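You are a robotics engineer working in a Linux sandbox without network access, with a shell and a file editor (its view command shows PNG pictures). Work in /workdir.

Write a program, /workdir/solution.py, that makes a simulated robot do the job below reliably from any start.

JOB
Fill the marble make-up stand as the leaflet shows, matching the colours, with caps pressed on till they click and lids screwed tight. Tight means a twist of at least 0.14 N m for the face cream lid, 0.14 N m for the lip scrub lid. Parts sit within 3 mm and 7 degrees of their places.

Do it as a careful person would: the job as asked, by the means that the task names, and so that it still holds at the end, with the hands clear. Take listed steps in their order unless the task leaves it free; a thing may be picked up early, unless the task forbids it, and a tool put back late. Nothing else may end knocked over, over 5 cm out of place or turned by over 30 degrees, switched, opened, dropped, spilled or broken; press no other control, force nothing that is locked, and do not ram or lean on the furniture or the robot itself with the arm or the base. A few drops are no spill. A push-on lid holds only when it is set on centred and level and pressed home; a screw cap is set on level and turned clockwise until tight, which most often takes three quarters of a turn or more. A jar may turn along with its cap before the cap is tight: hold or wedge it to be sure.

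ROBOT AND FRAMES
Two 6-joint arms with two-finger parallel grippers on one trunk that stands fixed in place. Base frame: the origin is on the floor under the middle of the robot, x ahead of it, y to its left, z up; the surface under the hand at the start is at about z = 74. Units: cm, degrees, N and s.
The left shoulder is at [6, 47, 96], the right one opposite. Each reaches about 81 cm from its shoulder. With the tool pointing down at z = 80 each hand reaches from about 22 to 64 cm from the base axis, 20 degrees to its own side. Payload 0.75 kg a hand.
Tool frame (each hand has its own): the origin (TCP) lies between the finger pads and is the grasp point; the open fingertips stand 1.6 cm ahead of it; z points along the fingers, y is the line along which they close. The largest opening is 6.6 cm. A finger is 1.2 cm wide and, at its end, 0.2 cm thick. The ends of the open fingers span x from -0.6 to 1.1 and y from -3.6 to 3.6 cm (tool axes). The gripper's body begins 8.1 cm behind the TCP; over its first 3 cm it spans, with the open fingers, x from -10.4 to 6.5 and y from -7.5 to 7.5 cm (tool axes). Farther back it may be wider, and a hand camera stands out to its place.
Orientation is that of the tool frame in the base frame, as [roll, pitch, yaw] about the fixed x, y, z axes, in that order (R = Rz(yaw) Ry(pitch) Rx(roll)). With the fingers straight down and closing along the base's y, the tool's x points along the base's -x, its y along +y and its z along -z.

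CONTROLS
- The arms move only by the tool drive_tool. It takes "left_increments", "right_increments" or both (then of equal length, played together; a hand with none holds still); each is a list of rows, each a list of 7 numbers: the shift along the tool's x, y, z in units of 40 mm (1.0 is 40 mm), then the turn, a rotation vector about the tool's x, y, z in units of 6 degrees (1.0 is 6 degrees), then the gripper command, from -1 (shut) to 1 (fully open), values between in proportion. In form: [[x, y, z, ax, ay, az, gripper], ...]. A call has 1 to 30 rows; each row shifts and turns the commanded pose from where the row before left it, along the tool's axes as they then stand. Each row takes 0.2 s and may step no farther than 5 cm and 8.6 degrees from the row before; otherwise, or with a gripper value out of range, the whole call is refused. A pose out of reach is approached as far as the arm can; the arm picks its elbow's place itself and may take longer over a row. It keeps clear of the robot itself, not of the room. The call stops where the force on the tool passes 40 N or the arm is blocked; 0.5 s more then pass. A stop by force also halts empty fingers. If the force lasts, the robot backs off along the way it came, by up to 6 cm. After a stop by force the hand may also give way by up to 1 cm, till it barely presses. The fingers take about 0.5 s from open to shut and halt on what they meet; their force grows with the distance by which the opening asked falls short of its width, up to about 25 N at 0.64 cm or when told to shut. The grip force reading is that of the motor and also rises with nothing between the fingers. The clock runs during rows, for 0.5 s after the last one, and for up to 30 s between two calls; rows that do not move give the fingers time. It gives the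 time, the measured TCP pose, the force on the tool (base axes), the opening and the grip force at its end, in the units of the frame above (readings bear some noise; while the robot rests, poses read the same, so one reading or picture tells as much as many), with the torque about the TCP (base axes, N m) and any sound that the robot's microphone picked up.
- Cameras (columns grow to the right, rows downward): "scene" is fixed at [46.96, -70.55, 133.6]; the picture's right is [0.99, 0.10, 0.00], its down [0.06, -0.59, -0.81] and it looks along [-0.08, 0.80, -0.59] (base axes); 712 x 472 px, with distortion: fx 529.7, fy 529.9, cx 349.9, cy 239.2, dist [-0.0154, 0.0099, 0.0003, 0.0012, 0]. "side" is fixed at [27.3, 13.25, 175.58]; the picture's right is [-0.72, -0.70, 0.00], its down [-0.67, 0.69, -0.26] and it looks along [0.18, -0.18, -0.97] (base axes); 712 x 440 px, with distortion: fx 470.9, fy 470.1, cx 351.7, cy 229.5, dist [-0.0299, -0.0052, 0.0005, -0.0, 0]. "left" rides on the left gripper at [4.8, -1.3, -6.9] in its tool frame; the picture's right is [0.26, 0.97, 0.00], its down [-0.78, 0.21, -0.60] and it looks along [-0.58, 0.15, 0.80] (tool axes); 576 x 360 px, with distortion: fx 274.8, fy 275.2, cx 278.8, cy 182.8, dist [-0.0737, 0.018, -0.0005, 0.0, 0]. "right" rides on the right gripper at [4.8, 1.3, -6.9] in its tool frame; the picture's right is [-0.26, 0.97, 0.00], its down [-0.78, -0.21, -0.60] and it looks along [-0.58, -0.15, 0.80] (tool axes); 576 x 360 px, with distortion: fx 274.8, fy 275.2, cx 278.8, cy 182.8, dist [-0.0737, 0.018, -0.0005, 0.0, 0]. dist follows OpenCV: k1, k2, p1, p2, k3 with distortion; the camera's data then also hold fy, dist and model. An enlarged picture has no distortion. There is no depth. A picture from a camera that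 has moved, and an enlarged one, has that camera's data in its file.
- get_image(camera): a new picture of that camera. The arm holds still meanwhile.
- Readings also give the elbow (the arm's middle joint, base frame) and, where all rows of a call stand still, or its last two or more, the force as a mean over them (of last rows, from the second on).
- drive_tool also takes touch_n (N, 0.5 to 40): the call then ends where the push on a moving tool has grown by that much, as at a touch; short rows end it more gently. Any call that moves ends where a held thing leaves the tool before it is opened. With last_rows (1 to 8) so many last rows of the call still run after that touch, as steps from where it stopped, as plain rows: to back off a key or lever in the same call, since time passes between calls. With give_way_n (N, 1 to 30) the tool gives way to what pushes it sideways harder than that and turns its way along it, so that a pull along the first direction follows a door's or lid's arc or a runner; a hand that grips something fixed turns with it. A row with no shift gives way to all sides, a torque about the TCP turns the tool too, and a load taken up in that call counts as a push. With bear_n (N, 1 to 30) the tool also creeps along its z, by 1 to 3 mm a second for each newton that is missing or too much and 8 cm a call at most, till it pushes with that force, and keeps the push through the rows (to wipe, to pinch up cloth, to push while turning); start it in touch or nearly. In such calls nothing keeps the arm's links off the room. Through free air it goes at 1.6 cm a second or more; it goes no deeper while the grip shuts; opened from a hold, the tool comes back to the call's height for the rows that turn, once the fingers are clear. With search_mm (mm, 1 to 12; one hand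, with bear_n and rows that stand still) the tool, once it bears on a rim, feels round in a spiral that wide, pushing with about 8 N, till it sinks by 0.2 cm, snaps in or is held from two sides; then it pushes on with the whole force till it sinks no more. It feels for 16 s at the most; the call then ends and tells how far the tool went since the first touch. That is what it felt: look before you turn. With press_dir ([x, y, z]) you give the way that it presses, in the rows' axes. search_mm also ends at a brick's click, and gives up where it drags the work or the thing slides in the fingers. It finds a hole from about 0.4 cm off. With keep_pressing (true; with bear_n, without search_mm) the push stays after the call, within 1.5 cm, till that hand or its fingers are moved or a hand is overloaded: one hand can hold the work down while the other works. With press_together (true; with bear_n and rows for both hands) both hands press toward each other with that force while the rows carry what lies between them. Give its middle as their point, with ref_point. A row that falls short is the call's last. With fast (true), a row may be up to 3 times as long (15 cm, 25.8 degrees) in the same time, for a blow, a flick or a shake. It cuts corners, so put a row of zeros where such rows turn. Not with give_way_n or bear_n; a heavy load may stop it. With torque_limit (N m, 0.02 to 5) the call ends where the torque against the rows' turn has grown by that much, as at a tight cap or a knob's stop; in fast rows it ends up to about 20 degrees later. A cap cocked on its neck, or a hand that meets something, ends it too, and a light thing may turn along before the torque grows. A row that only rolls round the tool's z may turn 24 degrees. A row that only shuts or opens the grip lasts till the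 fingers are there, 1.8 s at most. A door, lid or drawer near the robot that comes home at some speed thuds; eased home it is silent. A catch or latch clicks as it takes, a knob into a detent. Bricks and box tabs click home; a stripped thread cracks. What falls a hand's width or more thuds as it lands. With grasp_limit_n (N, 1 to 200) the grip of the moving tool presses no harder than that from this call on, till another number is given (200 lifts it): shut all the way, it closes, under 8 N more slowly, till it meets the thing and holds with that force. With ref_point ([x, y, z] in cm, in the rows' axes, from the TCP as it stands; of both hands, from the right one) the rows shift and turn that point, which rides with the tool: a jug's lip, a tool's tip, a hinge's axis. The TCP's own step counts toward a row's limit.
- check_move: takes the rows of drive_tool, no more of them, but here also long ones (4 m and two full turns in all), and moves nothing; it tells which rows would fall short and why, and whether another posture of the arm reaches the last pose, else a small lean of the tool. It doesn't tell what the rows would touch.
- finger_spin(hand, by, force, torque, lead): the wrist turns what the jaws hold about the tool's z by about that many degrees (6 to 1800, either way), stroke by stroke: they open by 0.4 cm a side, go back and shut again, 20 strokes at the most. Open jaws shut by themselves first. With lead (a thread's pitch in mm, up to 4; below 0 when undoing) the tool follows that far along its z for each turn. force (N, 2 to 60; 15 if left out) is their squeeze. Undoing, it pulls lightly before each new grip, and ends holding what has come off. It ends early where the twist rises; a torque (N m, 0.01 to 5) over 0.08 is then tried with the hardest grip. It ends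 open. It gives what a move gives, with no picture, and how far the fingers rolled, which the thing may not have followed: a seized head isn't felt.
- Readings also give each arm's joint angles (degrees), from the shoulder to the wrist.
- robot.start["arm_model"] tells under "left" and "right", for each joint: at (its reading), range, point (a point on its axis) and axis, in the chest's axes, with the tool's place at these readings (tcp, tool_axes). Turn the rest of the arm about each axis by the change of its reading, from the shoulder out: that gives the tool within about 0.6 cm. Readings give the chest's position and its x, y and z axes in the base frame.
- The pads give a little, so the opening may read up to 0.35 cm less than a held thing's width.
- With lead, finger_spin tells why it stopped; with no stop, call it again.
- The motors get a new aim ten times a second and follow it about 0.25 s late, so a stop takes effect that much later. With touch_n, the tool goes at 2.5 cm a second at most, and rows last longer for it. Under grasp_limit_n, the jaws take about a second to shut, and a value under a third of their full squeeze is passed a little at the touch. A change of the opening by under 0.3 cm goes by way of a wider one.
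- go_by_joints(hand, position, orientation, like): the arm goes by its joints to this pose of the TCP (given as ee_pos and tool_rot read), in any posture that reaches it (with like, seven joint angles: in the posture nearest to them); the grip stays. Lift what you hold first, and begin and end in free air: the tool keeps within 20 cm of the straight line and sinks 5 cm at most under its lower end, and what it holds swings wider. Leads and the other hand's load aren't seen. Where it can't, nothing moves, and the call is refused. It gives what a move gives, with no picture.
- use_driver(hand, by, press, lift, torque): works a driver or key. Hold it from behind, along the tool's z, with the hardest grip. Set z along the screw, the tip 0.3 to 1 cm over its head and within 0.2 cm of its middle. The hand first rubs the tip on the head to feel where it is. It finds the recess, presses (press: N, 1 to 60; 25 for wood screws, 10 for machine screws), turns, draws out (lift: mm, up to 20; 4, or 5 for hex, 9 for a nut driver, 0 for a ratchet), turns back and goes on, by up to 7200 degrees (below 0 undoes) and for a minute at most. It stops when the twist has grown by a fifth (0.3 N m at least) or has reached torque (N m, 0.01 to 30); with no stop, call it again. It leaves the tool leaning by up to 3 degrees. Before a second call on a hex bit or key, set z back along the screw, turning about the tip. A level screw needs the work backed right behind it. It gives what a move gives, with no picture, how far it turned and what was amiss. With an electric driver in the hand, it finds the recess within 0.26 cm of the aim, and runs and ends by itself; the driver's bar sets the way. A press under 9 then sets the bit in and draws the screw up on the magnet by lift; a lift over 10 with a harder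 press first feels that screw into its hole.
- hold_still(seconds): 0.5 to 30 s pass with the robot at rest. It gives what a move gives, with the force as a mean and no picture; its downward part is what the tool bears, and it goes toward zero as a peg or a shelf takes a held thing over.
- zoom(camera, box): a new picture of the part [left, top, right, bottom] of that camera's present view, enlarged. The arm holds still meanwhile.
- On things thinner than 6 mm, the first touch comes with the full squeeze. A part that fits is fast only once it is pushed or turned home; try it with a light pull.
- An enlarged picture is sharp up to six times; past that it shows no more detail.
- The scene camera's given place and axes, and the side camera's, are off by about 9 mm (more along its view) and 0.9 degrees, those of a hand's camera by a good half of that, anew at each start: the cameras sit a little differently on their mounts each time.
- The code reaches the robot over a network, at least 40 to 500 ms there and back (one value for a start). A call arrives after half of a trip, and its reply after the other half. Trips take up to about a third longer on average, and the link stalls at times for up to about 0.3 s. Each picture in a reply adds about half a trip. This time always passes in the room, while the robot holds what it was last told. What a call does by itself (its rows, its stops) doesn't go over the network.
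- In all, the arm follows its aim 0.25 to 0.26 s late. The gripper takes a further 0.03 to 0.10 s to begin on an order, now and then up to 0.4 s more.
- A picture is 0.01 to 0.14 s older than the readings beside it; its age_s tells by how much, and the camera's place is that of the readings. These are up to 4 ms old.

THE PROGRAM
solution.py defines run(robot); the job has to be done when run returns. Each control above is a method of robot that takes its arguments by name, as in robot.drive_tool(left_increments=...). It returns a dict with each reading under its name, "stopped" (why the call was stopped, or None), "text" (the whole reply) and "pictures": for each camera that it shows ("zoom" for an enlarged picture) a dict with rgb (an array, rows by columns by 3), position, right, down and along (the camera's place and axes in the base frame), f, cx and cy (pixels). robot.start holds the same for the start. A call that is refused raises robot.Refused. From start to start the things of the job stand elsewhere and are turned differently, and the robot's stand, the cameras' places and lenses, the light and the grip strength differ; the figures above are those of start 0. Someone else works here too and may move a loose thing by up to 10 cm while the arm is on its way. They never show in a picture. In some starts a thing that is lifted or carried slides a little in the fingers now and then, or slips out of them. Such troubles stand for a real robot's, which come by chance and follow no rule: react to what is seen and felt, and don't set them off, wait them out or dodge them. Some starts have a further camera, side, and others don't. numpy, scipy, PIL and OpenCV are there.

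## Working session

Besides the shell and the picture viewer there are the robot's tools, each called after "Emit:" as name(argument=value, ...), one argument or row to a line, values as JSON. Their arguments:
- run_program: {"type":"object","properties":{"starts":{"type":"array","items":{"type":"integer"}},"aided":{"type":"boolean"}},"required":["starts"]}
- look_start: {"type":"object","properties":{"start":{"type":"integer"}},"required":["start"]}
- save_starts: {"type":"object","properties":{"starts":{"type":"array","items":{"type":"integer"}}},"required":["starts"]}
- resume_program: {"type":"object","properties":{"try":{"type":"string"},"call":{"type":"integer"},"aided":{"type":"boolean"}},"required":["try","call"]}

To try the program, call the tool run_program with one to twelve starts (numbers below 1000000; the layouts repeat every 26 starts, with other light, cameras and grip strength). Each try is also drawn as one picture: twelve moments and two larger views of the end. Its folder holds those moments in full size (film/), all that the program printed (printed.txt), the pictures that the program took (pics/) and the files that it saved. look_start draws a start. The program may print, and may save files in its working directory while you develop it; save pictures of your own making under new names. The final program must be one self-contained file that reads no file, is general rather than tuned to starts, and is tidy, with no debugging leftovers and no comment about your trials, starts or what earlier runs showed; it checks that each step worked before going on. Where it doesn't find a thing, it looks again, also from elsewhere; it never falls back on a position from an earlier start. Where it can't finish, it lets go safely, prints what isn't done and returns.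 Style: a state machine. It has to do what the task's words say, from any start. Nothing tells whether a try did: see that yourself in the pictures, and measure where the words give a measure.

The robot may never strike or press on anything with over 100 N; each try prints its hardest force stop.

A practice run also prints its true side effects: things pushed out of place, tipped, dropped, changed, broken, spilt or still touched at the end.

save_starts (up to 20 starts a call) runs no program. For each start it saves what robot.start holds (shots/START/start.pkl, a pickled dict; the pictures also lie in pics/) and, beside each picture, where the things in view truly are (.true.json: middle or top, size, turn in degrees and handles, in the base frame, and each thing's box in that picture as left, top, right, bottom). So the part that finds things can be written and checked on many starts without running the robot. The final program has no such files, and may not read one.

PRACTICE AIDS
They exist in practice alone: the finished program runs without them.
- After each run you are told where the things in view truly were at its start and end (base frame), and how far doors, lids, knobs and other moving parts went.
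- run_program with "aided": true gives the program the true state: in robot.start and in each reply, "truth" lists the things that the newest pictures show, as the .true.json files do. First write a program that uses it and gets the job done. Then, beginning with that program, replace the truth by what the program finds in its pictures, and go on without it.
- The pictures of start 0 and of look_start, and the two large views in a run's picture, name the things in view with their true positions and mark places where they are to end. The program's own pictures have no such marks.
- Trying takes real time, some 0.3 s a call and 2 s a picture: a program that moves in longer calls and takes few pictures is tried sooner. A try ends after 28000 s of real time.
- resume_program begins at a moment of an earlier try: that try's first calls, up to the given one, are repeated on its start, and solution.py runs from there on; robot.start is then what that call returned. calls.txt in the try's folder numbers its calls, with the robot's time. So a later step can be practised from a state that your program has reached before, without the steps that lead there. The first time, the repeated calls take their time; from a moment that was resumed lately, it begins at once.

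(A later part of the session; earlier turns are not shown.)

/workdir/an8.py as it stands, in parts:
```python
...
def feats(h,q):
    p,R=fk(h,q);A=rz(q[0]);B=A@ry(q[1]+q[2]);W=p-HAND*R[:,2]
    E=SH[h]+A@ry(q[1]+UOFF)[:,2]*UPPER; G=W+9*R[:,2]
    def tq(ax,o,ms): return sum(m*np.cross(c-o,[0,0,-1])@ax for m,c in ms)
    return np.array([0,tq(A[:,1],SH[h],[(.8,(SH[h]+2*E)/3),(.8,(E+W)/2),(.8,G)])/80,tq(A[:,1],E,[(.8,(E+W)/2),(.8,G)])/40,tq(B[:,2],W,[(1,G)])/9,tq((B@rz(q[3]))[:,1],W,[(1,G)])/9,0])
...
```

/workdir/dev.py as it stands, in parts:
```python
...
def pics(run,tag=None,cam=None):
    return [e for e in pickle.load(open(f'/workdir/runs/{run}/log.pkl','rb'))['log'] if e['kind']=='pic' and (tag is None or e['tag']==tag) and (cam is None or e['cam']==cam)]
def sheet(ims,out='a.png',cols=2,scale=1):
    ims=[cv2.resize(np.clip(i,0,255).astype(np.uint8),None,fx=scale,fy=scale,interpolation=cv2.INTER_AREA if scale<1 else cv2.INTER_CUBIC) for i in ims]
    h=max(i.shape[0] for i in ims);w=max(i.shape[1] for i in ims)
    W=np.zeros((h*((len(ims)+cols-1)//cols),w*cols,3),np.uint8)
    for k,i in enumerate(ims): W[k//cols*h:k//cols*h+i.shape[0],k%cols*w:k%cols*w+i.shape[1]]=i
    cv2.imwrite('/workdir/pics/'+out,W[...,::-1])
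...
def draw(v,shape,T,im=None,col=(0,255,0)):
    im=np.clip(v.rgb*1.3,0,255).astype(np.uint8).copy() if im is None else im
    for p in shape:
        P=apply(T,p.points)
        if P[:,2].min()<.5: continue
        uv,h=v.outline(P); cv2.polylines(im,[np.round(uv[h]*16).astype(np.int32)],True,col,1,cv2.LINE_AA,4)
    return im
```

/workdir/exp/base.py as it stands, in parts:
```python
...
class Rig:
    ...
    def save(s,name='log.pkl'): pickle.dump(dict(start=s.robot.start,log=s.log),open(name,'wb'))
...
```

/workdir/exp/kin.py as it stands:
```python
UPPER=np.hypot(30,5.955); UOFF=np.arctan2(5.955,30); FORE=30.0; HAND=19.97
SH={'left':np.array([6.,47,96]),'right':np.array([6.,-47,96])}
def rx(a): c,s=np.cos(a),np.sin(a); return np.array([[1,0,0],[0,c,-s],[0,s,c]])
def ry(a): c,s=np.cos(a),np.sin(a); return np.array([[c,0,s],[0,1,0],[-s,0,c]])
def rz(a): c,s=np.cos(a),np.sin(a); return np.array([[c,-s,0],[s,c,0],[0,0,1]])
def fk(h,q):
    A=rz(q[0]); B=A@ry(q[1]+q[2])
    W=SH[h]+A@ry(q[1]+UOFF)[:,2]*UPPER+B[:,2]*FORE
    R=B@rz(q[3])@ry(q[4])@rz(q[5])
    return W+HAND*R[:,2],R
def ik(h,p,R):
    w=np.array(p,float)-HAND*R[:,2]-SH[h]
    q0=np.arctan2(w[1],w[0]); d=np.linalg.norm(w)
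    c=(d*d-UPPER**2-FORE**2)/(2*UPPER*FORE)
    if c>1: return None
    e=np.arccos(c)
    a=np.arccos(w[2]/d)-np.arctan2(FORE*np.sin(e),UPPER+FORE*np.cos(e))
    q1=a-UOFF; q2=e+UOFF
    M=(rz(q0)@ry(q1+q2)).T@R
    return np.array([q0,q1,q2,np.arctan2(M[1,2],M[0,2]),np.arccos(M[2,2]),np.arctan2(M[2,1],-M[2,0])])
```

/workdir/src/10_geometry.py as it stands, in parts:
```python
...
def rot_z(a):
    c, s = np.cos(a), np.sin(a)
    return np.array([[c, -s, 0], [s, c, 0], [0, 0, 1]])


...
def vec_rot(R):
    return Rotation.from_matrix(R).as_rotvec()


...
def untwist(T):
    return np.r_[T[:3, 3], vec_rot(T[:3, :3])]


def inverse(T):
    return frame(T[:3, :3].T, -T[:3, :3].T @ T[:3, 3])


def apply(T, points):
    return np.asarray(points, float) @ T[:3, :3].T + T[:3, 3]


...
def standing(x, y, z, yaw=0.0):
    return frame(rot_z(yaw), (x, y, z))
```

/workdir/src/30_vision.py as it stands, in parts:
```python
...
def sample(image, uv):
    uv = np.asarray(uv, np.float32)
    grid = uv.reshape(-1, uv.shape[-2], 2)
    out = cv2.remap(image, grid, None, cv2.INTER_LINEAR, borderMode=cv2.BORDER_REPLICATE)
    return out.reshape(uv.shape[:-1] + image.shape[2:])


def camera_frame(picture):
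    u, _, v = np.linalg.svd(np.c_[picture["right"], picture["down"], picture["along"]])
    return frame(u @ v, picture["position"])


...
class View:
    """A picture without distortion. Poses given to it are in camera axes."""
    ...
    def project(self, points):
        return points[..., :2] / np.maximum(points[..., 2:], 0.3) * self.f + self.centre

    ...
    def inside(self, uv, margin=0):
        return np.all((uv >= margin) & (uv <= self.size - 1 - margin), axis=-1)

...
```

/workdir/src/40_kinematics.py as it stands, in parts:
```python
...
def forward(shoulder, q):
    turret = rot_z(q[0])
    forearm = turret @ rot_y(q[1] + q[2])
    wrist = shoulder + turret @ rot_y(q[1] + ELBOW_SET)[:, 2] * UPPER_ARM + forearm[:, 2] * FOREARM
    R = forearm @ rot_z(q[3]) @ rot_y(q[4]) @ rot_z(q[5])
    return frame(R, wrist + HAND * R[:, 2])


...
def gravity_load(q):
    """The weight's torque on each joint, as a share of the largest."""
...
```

```bash
cd /workdir; python3 - <<'E'
from dev import *
L=pickle.load(open('runs/007_start4/log.pkl','rb'))
l=L['left'];sh=np.array([6,47,96.])
for j in (5,):
    idx=[i for i,e in enumerate(l) if e[0]==j]
    for i in idx[:30]:
        e=l[i];A=forward(sh,e[1]);B=forward(sh,e[2]);d=rot_z(e[2][0]).T@(B[:3,3]-A[:3,3])*10
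        # joint torques from wrench
        q=e[2];J=np.array([untwist(forward(sh,q+1e-5*k)@inverse(B))/1e-5 for k in np.eye(6)]);J[:,:3]+=np.cross(J[:,3:],B[:3,3]);J[:,:3]/=100
        tau=J@np.r_[e[3]['left_contact_force'],e[3]['left_torque']]
        print(e[3]['time_s'],np.array(e[3]['left_joint angles'])[[0,1,3,4,5,6]],d.round(1),np.degrees(vec_rot(A[:3,:3].T@B[:3,:3])),tau)
for h in L:
  l=L[h];sh=np.array([6,47 if h=='left' else -47,96.]);E=[]
  for e in l[2:-1]:
    A=forward(sh,e[1]);B=forward(sh,e[2]);E.append(np.r_[rot_z(e[2][0]).T@(B[:3,3]-A[:3,3])*10,np.degrees(vec_rot(A[:3,:3].T@B[:3,:3]))])
  E=np.array(E);print(E.mean(0),E.std(0))
E
```

```text
220.9 [39.1 41.7 62.4 -4.6 46.4  9.1] [-0.2 -1.  -1.3] [ 0.09  0.1  -0.1 ] [ 0.45 -0.63 -1.88  0.15 -1.18  0.02]
222.0 [39.1 41.6 62.4 -4.8 46.7  9.1] [-1.  -0.5 -1.9] [-0.06  0.4  -0.09] [-0.25 -0.11 -0.19 -0.03 -0.16 -0.  ]
223.0 [39.1 41.6 62.4 -4.6 46.7  9.1] [-1.  -1.  -1.9] [-0.01  0.4  -0.26] [-0.76  0.6   0.74 -0.16  0.32  0.02]
224.0 [39.1 41.6 62.4 -4.6 46.7  9.1] [-1.  -1.  -1.8] [-0.01  0.4  -0.34] [-0.14  0.69  0.95 -0.01  0.46  0.01]
225.0 [39.1 41.6 62.4 -4.6 46.7  9.1] [-0.9 -1.  -1.8] [-0.01  0.4  -0.42] [-0.1   0.28  0.52  0.02  0.27  0.01]
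226.0 [39.1 41.6 62.3 -4.6 47.2  8.8] [-2.4 -0.8 -1.9] [-0.01  0.8  -0.15] [ 0.16  1.78  3.42 -0.08  2.05 -0.08]
227.1 [39.1 41.6 62.2 -4.6 47.4  8.8] [-2.4 -0.8 -1.6] [-0.01  0.9  -0.23] [-0.12  1.99  3.75 -0.17  2.22 -0.09]
228.1 [39.1 41.6 62.2 -4.6 47.4  8.8] [-2.3 -0.8 -1.4] [-0.01  0.9  -0.31] [-0.15  0.9   2.36 -0.14  1.53 -0.1 ]
229.1 [39.1 41.6 62.1 -4.6 47.4  8.8] [-2.1 -1.1 -1.4] [-0.01  0.8  -0.39] [-0.5   0.89  2.52 -0.24  1.69 -0.11]
230.1 [39.1 41.6 62.1 -4.3 47.   8.3] [-0.9 -1.5 -0.6] [ 0.24  0.5  -0.21] [ 0.03 -0.95 -1.02 -0.03 -0.41 -0.1 ]
231.1 [39.1 41.6 62.1 -4.3 46.9  8.3] [-0.6 -1.5 -0.5] [ 0.24  0.4  -0.29] [-0.41 -0.48 -1.31 -0.08 -0.8  -0.05]
232.1 [39.1 41.6 62.1 -4.3 46.9  8.3] [-0.6 -1.4 -0.6] [ 0.24  0.4  -0.37] [-0.5  -0.42 -1.13 -0.13 -0.67 -0.06]
233.1 [39.1 41.6 62.2 -4.3 46.9  8.3] [-0.7 -1.5 -0.7] [ 0.24  0.4  -0.45] [ 0.24 -0.64 -1.42  0.05 -0.83 -0.07]
234.1 [39.1 41.6 62.2 -4.3 46.9  8.3] [-0.8 -1.4 -0.7] [ 0.24  0.4  -0.53] [-0.56 -0.21 -1.02 -0.12 -0.67 -0.06]
235.1 [39.1 41.6 62.2 -4.5 46.6  8.1] [-0.1 -1.2 -0.3] [ 0.19  0.1  -0.35] [-0.2  -1.6  -2.86 -0.22 -1.64 -0.22]
236.1 [39.1 41.6 62.2 -4.5 46.6  8.1] [-0.1 -1.1 -0.4] [ 0.19  0.2  -0.43] [-0.12 -1.73 -2.55 -0.11 -1.34 -0.16]
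237.1 [39.1 41.6 62.2 -4.5 46.6  8.1] [-0.2 -1.2 -0.6] [ 0.14  0.2  -0.27] [-0.35 -0.87 -2.11 -0.23 -1.28 -0.2 ]
238.1 [39.1 41.6 62.2 -4.5 46.6  8.1] [-0.3 -1.1 -0.7] [ 0.14  0.2  -0.19] [-0.34 -1.12 -2.17 -0.21 -1.26 -0.15]
239.1 [39.1 41.6 62.3 -4.6 46.9  8.1] [-1.4 -0.6 -1.2] [-0.01  0.49 -0.02] [-0.34  1.02  2.38 -0.26  1.46 -0.08]
240.1 [39.1 41.6 62.2 -4.7 47.   8.1] [-1.3 -0.6 -1.1] [-0.01  0.49  0.06] [-0.09  0.42  0.58 -0.12  0.28 -0.05]
241.1 [39.1 41.6 62.2 -4.7 47.   8.1] [-1.4 -0.5 -1.1] [-0.11  0.59  0.14] [0.58 1.44 2.33 0.07 1.29 0.04]
242.1 [39.1 41.6 62.2 -4.7 47.   8.1] [-1.4 -0.5 -1. ] [-0.11  0.49  0.22] [0.54 0.48 1.04 0.05 0.71 0.01]
243.1 [39.1 41.6 62.2 -4.7 47.   8.1] [-1.3 -0.6 -0.9] [-0.11  0.49  0.3 ] [ 0.17 -0.48 -0.43  0.04 -0.1  -0.01]
244.1 [39.1 41.6 62.2 -4.7 47.1  8.4] [-1.5 -0.5 -1. ] [-0.06  0.6   0.12] [-0.18  0.91  1.84 -0.07  1.08  0.06]
245.1 [39.1 41.6 62.2 -4.7 47.1  8.4] [-1.5 -0.6 -1. ] [-0.06  0.6   0.2 ] [0.58 0.74 1.62 0.1  0.97 0.06]
246.1 [39.1 41.6 62.2 -4.7 47.1  8.4] [-1.4 -0.5 -0.9] [-0.06  0.6   0.28] [-0.12  0.28  1.19  0.01  0.79  0.1 ]
247.1 [39.1 41.6 62.2 -4.7 47.1  8.4] [-1.4 -0.5 -0.8] [-0.06  0.6   0.36] [0.49 0.28 1.11 0.11 0.72 0.04]
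248.2 [39.1 41.6 62.2 -4.7 47.1  8.4] [-1.3 -0.6 -0.8] [-0.06  0.6   0.44] [0.88 0.41 1.07 0.19 0.68 0.05]
249.2 [39.1 41.6 62.1 -4.4 47.   8.4] [-1.1 -1.2 -0.8] [0.19 0.5  0.26] [-0.22 -0.44 -0.77  0.14 -0.38  0.16]
250.2 [39.1 41.6 62.1 -4.4 47.   8.4] [-1.1 -1.2 -0.8] [0.19 0.5  0.34] [-0.12 -0.98 -1.17  0.21 -0.53  0.21]
[-1.15 -0.96 -2.24  0.08  0.55 -0.02] [0.91 1.2  3.62 0.12 0.38 0.22]
[-1.04 -1.26 -3.9   0.21  0.8  -0.09] [0.95 1.24 3.3  0.15 0.37 0.26]
```

```bash
cd /workdir; python3 - <<'E'
from dev import *
ims=[]
for k in range(13):
    s=pickle.load(open(f'shots/{k}/start.pkl','rb'))
    P=s['pictures']
    print(k,list(P),np.round(P['scene']['position']),s['chest position'],s['arm_model']['left']['point'][1],s['arm_model']['right']['point'][1])
    ims.append(P['scene']['rgb'])
sheet(ims[:12],cols=3,scale=.75)
E
```

```text
0 ['scene', 'right', 'left', 'side'] [ 47. -71. 134.] [0.0, 0.0, 96.0] [6.0, 47.0, 0.0] [6.0, -47.0, 0.0]
1 ['scene', 'right', 'left', 'side'] [ 25.  80. 135.] [0.02, -0.01, 95.99] [6.0, 47.0, 0.0] [6.0, -47.0, 0.0]
2 ['scene', 'right', 'left', 'side'] [  2.  72. 135.] [-0.0, 0.03, 96.02] [6.0, 47.0, 0.0] [6.0, -47.0, 0.0]
3 ['scene', 'right', 'left', 'side'] [ 29. -57. 159.] [0.02, 0.01, 96.02] [6.0, 47.0, 0.0] [6.0, -47.0, 0.0]
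4 ['scene', 'right', 'left', 'side'] [ 56.  78. 138.] [0.02, -0.0, 96.0] [6.0, 47.0, 0.0] [6.0, -47.0, 0.0]
5 ['scene', 'right', 'left', 'side'] [ 30. -52. 156.] [-0.0, 0.01, 95.99] [6.0, 47.0, 0.0] [6.0, -47.0, 0.0]
6 ['scene', 'right', 'left', 'side'] [ 35. -48. 164.] [0.02, -0.01, 96.0] [6.0, 47.0, 0.0] [6.0, -47.0, 0.0]
7 ['scene', 'right', 'left', 'side'] [ 20.  67. 150.] [0.01, 0.01, 96.0] [6.0, 47.0, 0.0] [6.0, -47.0, 0.0]
8 ['scene', 'right', 'left', 'side'] [  3. -65. 178.] [-0.0, 0.0, 96.01] [6.0, 47.0, 0.0] [6.0, -47.0, 0.0]
9 ['scene', 'right', 'left', 'side'] [  7. -56. 192.] [-0.01, -0.0, 95.98] [6.0, 47.0, 0.0] [6.0, -47.0, 0.0]
10 ['scene', 'right', 'left', 'side'] [ 12. 100. 149.] [0.01, 0.01, 96.0] [6.0, 47.0, 0.0] [6.0, -47.0, 0.0]
11 ['scene', 'right', 'left', 'side'] [ 18.  75. 137.] [0.02, -0.0, 96.01] [6.0, 47.0, 0.0] [6.0, -47.0, 0.0]
12 ['scene', 'right', 'left', 'side'] [ 31. -63. 138.] [0.0, -0.01, 95.97] [6.0, 47.0, 0.0] [6.0, -47.0, 0.0]
```

View /workdir/pics/a.png

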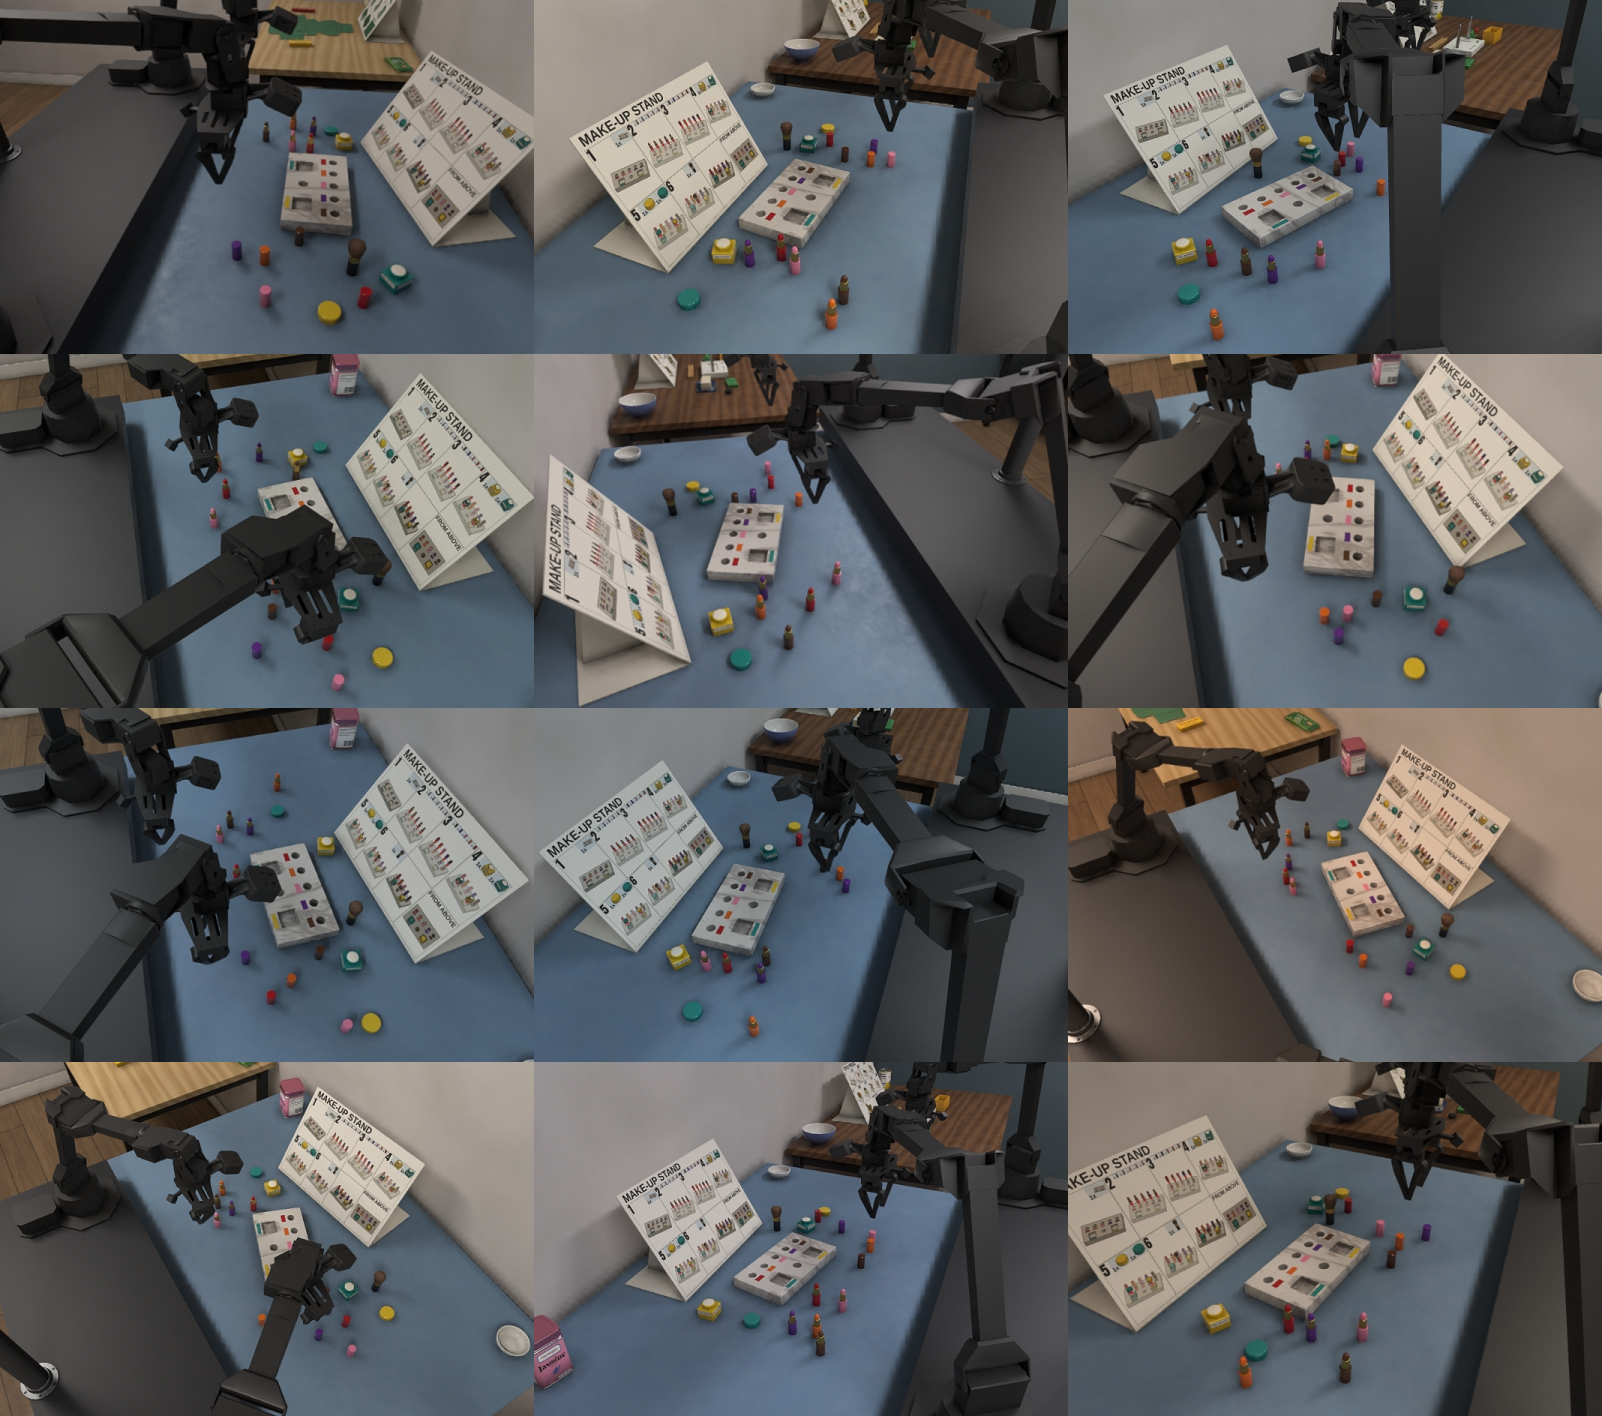

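```bash
cd /workdir; cat > an13.py <<'E'
from dev import *
ims=[]
for k in range(13):
    s=pickle.load(open(f'shots/{k}/start.pkl','rb'));p=s['pictures']['scene']
    tr=json.load(open(f'shots/{k}/pics/000_scene.true.json'))['things']+json.load(open(f'shots/{k}/pics/000_side.true.json'))['things']
    st=[t for t in tr if 'stand' in t['name']][0]
    K=np.array([[p['f'],0,p['cx']],[0,p['fy'],p['cy']],[0,0,1]]);rgb=cv2.undistort(p['rgb'],K,np.array(p['dist']))
    v=View(dict(p,rgb=rgb),np.ones(3));C=camera_frame(p)
    def board(W,H,le): return [Piece('grey',np.array([(i*W/2,j*H*np.sin(le),j*H*np.cos(le)) for i in(-1,1) for j in(0,1)]),True,True)]
    g=cv2.GaussianBlur(v.rgb.mean(2),(0,0),1.);gx=cv2.Sobel(g,cv2.CV_32F,1,0)/8;gy=cv2.Sobel(g,cv2.CV_32F,0,1)/8
    def score(x,G):
        P=apply(inverse(C)@standing(x[0],x[1],74.3,x[2]),board(*x[3:])[0].points)[[0,2,3,1]];uv=v.project(P);sc=0
        for a in range(4):
            A,B=uv[a],uv[(a+1)%4];pts=A+(B-A)*np.linspace(.03,.97,40)[:,None];n=np.array([(B-A)[1],-(B-A)[0]])/norm(B-A);n*=np.sign(n@(uv.mean(0)-A))
            sc+=np.sqrt(np.clip(sample(G[0],pts)*n[0]+sample(G[1],pts)*n[1],0,None)).mean()
        return sc
    from scipy.optimize import differential_evolution as de
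    g=cv2.GaussianBlur(v.rgb.mean(2),(0,0),2.);G=(cv2.Sobel(g,cv2.CV_32F,1,0)/8,cv2.Sobel(g,cv2.CV_32F,0,1)/8)
    r=de(lambda x:-score(x,G),[(62,82),(-2,24),(-2.1,-1.1),(34,46),(24,34),(.3,.8)],seed=0,maxiter=120,popsize=12,tol=1e-3,polish=False);x=r.x
    print(k,'leaflet',x[:2].round(1),np.degrees(x[2]).round(),x[3:5].round(1),np.degrees(x[5]).round(),'| stand',st['centre'][:2],st['yaw'],'rel',(rot_z(radians(st['yaw'])).T@(np.r_[x[:2],0]-st['centre']))[:2].round(1))
    ims.append(draw(v,board(*x[3:]),inverse(C)@standing(x[0],x[1],74.3,x[2])))
sheet(ims[:12],cols=4,scale=.5)
E
time python3 an13.py
```

```text
0 leaflet [70.2 10.6] -75.0 [42.  24.5] 30.0 | stand [52.9, 5.9] -91.0 rel [-5.  17.2]
1 leaflet [65.3 12.4] -94.0 [42.3 30. ] 31.0 | stand [53.4, 6.4] -96.0 rel [-7.2 11.2]
2 leaflet [71.7  1. ] -87.0 [39.8 29. ] 30.0 | stand [52.3, 2.9] -107.0 rel [-3.8 19.1]
3 leaflet [73.4  1. ] -87.0 [41.1 29.9] 30.0 | stand [56.6, 6.3] -88.0 rel [ 5.9 16.6]
4 leaflet [72.8 11.5] -76.0 [35.7 27.4] 39.0 | stand [52.2, 2.9] -106.0 rel [-13.9  17.4]
5 leaflet [70.1  8.6] -85.0 [42.5 30.2] 32.0 | stand [54.1, 6.5] -113.0 rel [-8.2 13.9]
6 leaflet [74.6 -0.2] -83.0 [41.9 30.3] 30.0 | stand [54.3, 4.8] -89.0 rel [ 5.3 20.2]
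7 leaflet [73.5  8.8] -91.0 [41.1 27.2] 30.0 | stand [57.2, 7.9] -84.0 rel [ 0.8 16.3]
8 leaflet [72.3  6.8] -87.0 [41.4 29.7] 30.0 | stand [56.1, 5.9] -101.0 rel [-4.  15.7]
9 leaflet [70.2 14. ] -81.0 [41.4 29.8] 30.0 | stand [51.7, 6.6] -111.0 rel [-13.5  14.6]
10 leaflet [76.4  5.7] -88.0 [43.6 25. ] 31.0 | stand [57.9, 6.1] -99.0 rel [-2.5 18.3]
11 leaflet [75.9 12.5] -94.0 [42.9 24.9] 29.0 | stand [55.9, 5.1] -97.0 rel [-9.7 18.9]
12 leaflet [70.4 18.4] -86.0 [34.1 31.2] 30.0 | stand [55.6, 5.2] -97.0 rel [-14.9  13.1]
real	1m14.792s
user	1m8.577s
sys	0m0.470s
```

View /workdir/pics/a.png

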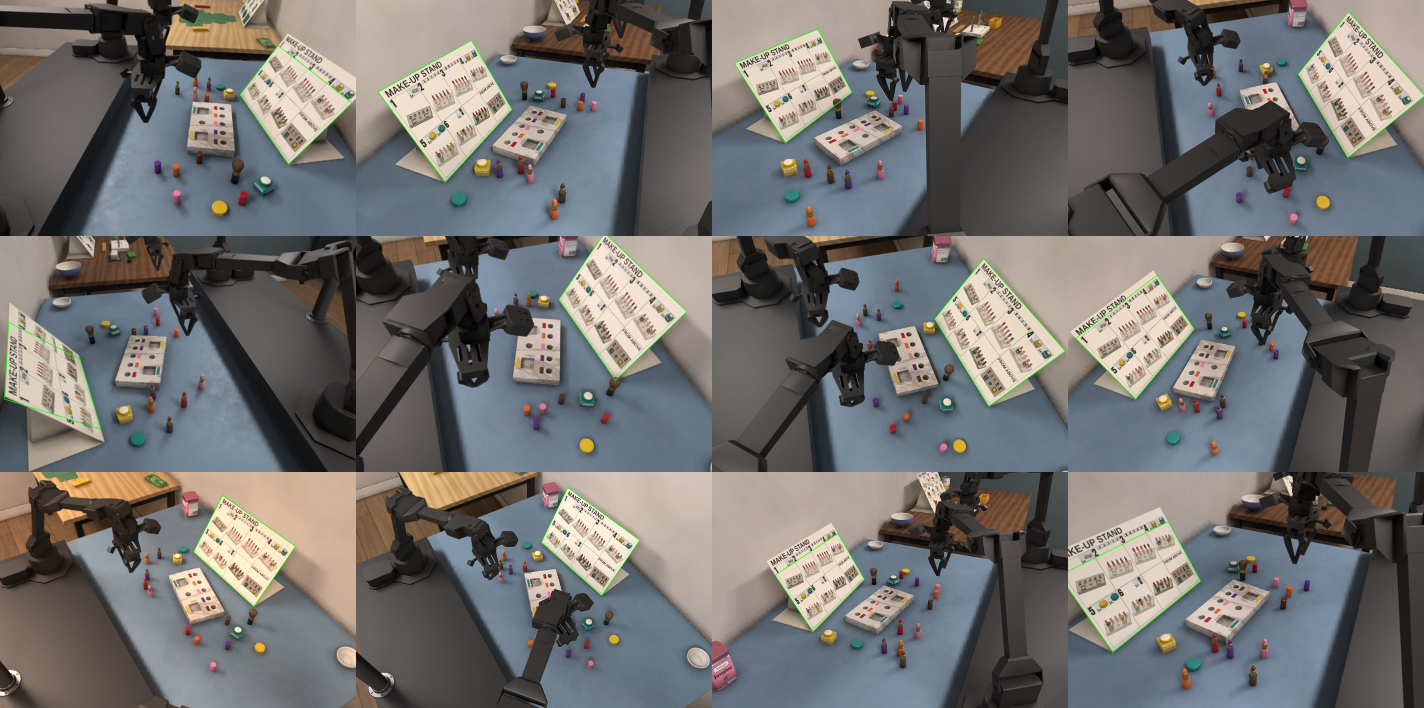

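```bash
cd /workdir; cat > an14.py <<'E'
from dev import *
res=pickle.load(open('fits2.pkl','rb'));S=50
u,v_=np.meshgrid(np.arange(-14,14,1/S),np.arange(8,-8,-1/S));stack=[]
for (run,h),L in res.items():
    for l in L:
        if l['fit'][2]<150: continue
        v=View(l['e']['pic'],np.ones(3));T=l['T'];P=apply(T,np.stack([u,v_,u*0+3],-1));uv=v.project(P)
        im=sample(v.rgb,uv);blk=cv2.dilate((v.maps['black']>.3).astype(np.uint8),np.ones((5,5)))
        cam=inverse(T)[:3,3];el=(cam[2]-3)/norm(P,axis=-1)
        ok=v.inside(uv,2)&(sample(blk.astype(np.float32),uv)<.1)
        w=ok*(el/P[...,2])**2;stack.append((im*w[...,None],w))
        if len(stack)>1: stack=[(stack[0][0]+stack[1][0],stack[0][1]+stack[1][1])]
M=stack[0][0]/np.maximum(stack[0][1],1e-9)[...,None];np.save('top.npy',M)
g=cv2.GaussianBlur(M.mean(2),(0,0),1.)
def prof(p0,d,r): 
    s=np.arange(r[0],r[1],.02);P=np.array(p0)+s[:,None]*d;return s,sample(g.astype(np.float32),np.c_[(P[:,0]+14)*S,(8-P[:,1])*S])
for name,c,R in [('h%d'%i,(5*i,4),1.05) for i in range(-2,3)]+[('b',(0,-3.2),1.15),('pt',(-7.5,-3.2),2.15),('py',(7.5,-3.2),2.15)]:
    o=[]
    for d in ((1,0),(-1,0),(0,1),(0,-1)):
        s,p=prof(c,np.array(d),(R-.4,R+.4));k=np.argmax(np.gradient(p));o.append(s[k])
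    print(name,np.round(o,2),'centre',round(c[0]+(o[0]-o[1])/2,3),round(c[1]+(o[2]-o[3])/2,3))
sheet([M*1.3],cols=1)
E
python3 an14.py
```

```text
h-2 [1.13 0.93 0.89 1.11] centre -9.9 3.89
h-1 [1.11 0.99 0.89 1.11] centre -4.94 3.89
h0 [1.15 1.01 0.89 1.11] centre 0.07 3.89
h1 [1.11 1.09 0.93 1.13] centre 5.01 3.9
h2 [1.05 0.99 0.95 1.11] centre 10.03 3.92
b [1.25 1.15 1.11 1.19] centre 0.05 -3.24
pt [2.23 2.09 2.09 2.19] centre -7.43 -3.25
py [2.21 2.25 2.11 2.19] centre 7.48 -3.24
```

View /workdir/pics/a.png

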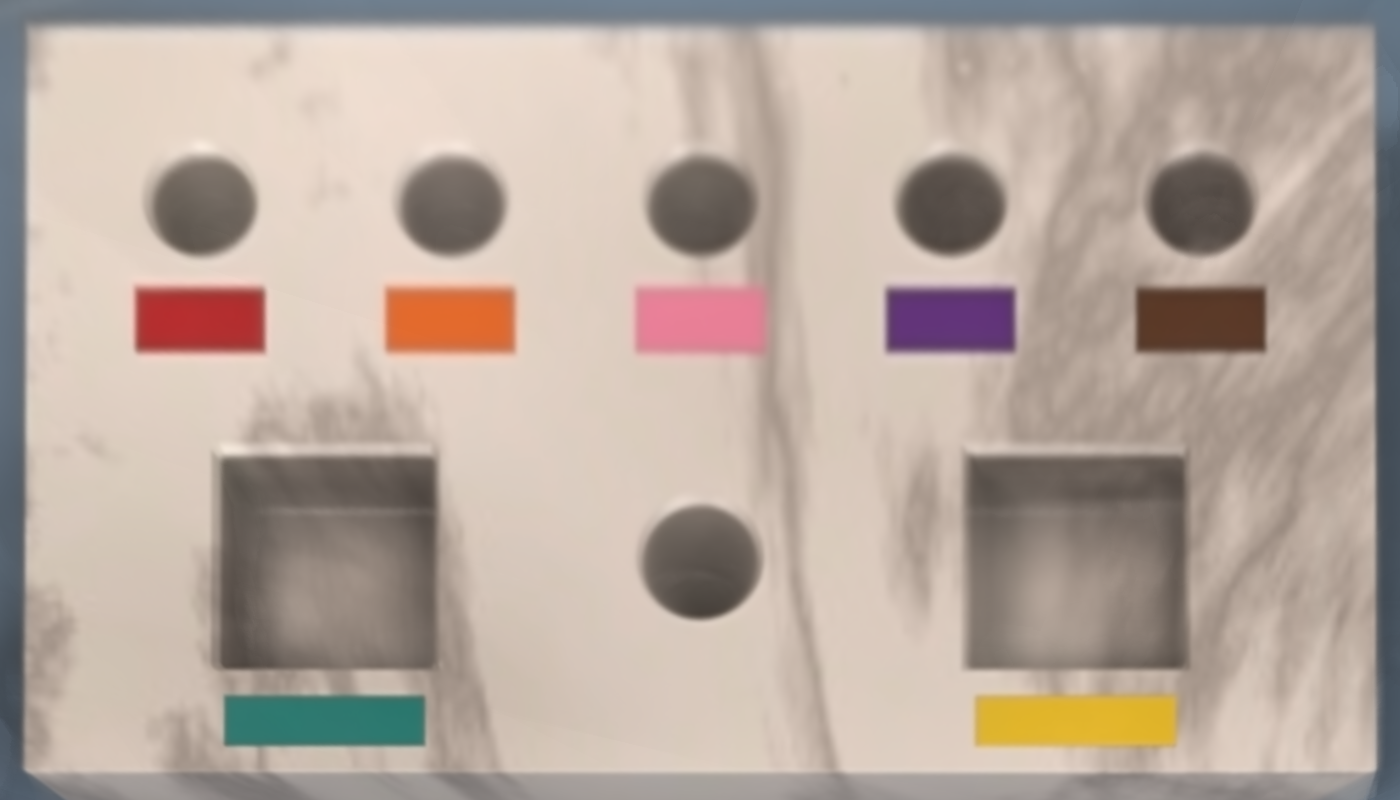

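```bash
cd /workdir; python3 an8.py; cat >> an8.py <<'E'
for q in ([.3,.7,1.1,.3,.8,.1],[-.3,.2,1.6,-.5,1.4,.1]): print(feats('left',np.array(q)),gravity_load(np.array(q)))
E
python3 an8.py | tail -2; python3 - <<'E'
from dev import *
e=pics('005_start0','stand','left')[0];print({k:(v if k!='rgb' else v.shape) for k,v in e['pic'].items()})
e=pics('005_start0','red lipstick')[0];print({k:(v if k!='rgb' else v.shape) for k,v in e['pic'].items()})
E
```

```text
005_start0 left chi 1.12 rms [0.15 0.17 0.21 0.08 0.11 0.08]
  off [-0.69  0.29  0.33  2.7   0.35 -0.78] sag [ 0.06 -0.33 -0.01 -0.04] base [ 0.28 -0.35  0.16] mount [ 0.34 -0.11  0.12] [-0.61  0.25  0.  ]
  sd  [0.03 0.16 0.14 0.03 0.06 0.54] sag [0.08 0.14 0.12 0.07] base [0.05 0.04 0.07] mount [0.05 0.03 0.03] [0.04 0.33 0.43]
005_start0 right chi 1.14 rms [0.11 0.21 0.26 0.15 0.08 0.03]
  off [-0.43 -0.22  0.23  0.61 -1.59 -1.33] sag [ 0.27  0.24  0.14 -0.32] base [-0.34  0.12  0.17] mount [ 0.02 -0.18  0.22] [-0.4   0.29  0.03]
  sd  [0.06 0.17 0.22 0.03 0.06 0.54] sag [0.07 0.26 0.16 0.09] base [0.05 0.06 0.07] mount [0.05 0.03 0.05] [0.05 0.33 0.43]
005_start4 left chi 1.43 rms [0.15 0.2  0.24 0.12 0.1  0.06]
  off [-0.42  0.68 -0.42 -0.13  2.19  0.45] sag [-0.27  0.08 -0.38 -0.3 ] base [1.03 0.26 0.11] mount [0.72 0.16 0.97] [ 0.38  0.   -0.09]
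005_start4 right chi 1.62 rms [0.27 0.24 0.28 0.15 0.14 0.09]
  off [-0.58 -0.06 -0.21  0.55  0.83 -1.45] sag [ 0.07  0.03  0.01 -0.15] base [-0.1   0.26 -0.05] mount [ 0.42 -0.41 -0.24] [-0.08  0.46  0.05]
005_start8 left chi 1.06 rms [0.11 0.12 0.2  0.1  0.07 0.04]
  off [ 0.57 -0.23  0.14 -0.84 -0.65  3.56] sag [ 0.34 -0.35 -0.35 -0.23] base [-0.48 -0.36 -0.  ] mount [0.83 0.09 0.79] [-0.02 -0.49 -0.05]
005_start8 right chi 2.8 rms [0.44 0.27 0.85 0.3  0.28 0.2 ]
  off [ 0.36 -0.18 -0.33  0.07  0.11  1.47] sag [ 0.17 -0.45 -0.62 -0.06] base [ 0.18 -0.12 -0.06] mount [-0.18 -0.1  -0.28] [0.44 0.23 0.41]
[ 0.    1.12  0.97 -0.21  0.49  0.  ] [ 0.    1.13  0.97 -0.21  0.49  0.  ]
[ 0.    0.75  0.87  0.46 -0.08  0.  ] [ 0.    0.75  0.87  0.46 -0.08  0.  ]
{'position': array([39.6 ,  7.96, 88.92]), 'right': array([ 0.09,  0.98, -0.15]), 'down': array([0.3 , 0.12, 0.95]), 'along': array([ 0.95, -0.13, -0.29]), 'f': 253.5, 'cx': 278.5, 'cy': 181.5, 'age_s': 0.077, 'rgb': (358, 576, 3)}
{'position': array([ 46.96, -70.55, 133.6 ]), 'right': array([0.99, 0.1 , 0.  ]), 'down': array([ 0.06, -0.59, -0.81]), 'along': array([-0.08,  0.8 , -0.59]), 'f': 6479.3, 'cx': -474.5, 'cy': 850.1, 'age_s': 0.094, 'rgb': (475, 712, 3)}
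```

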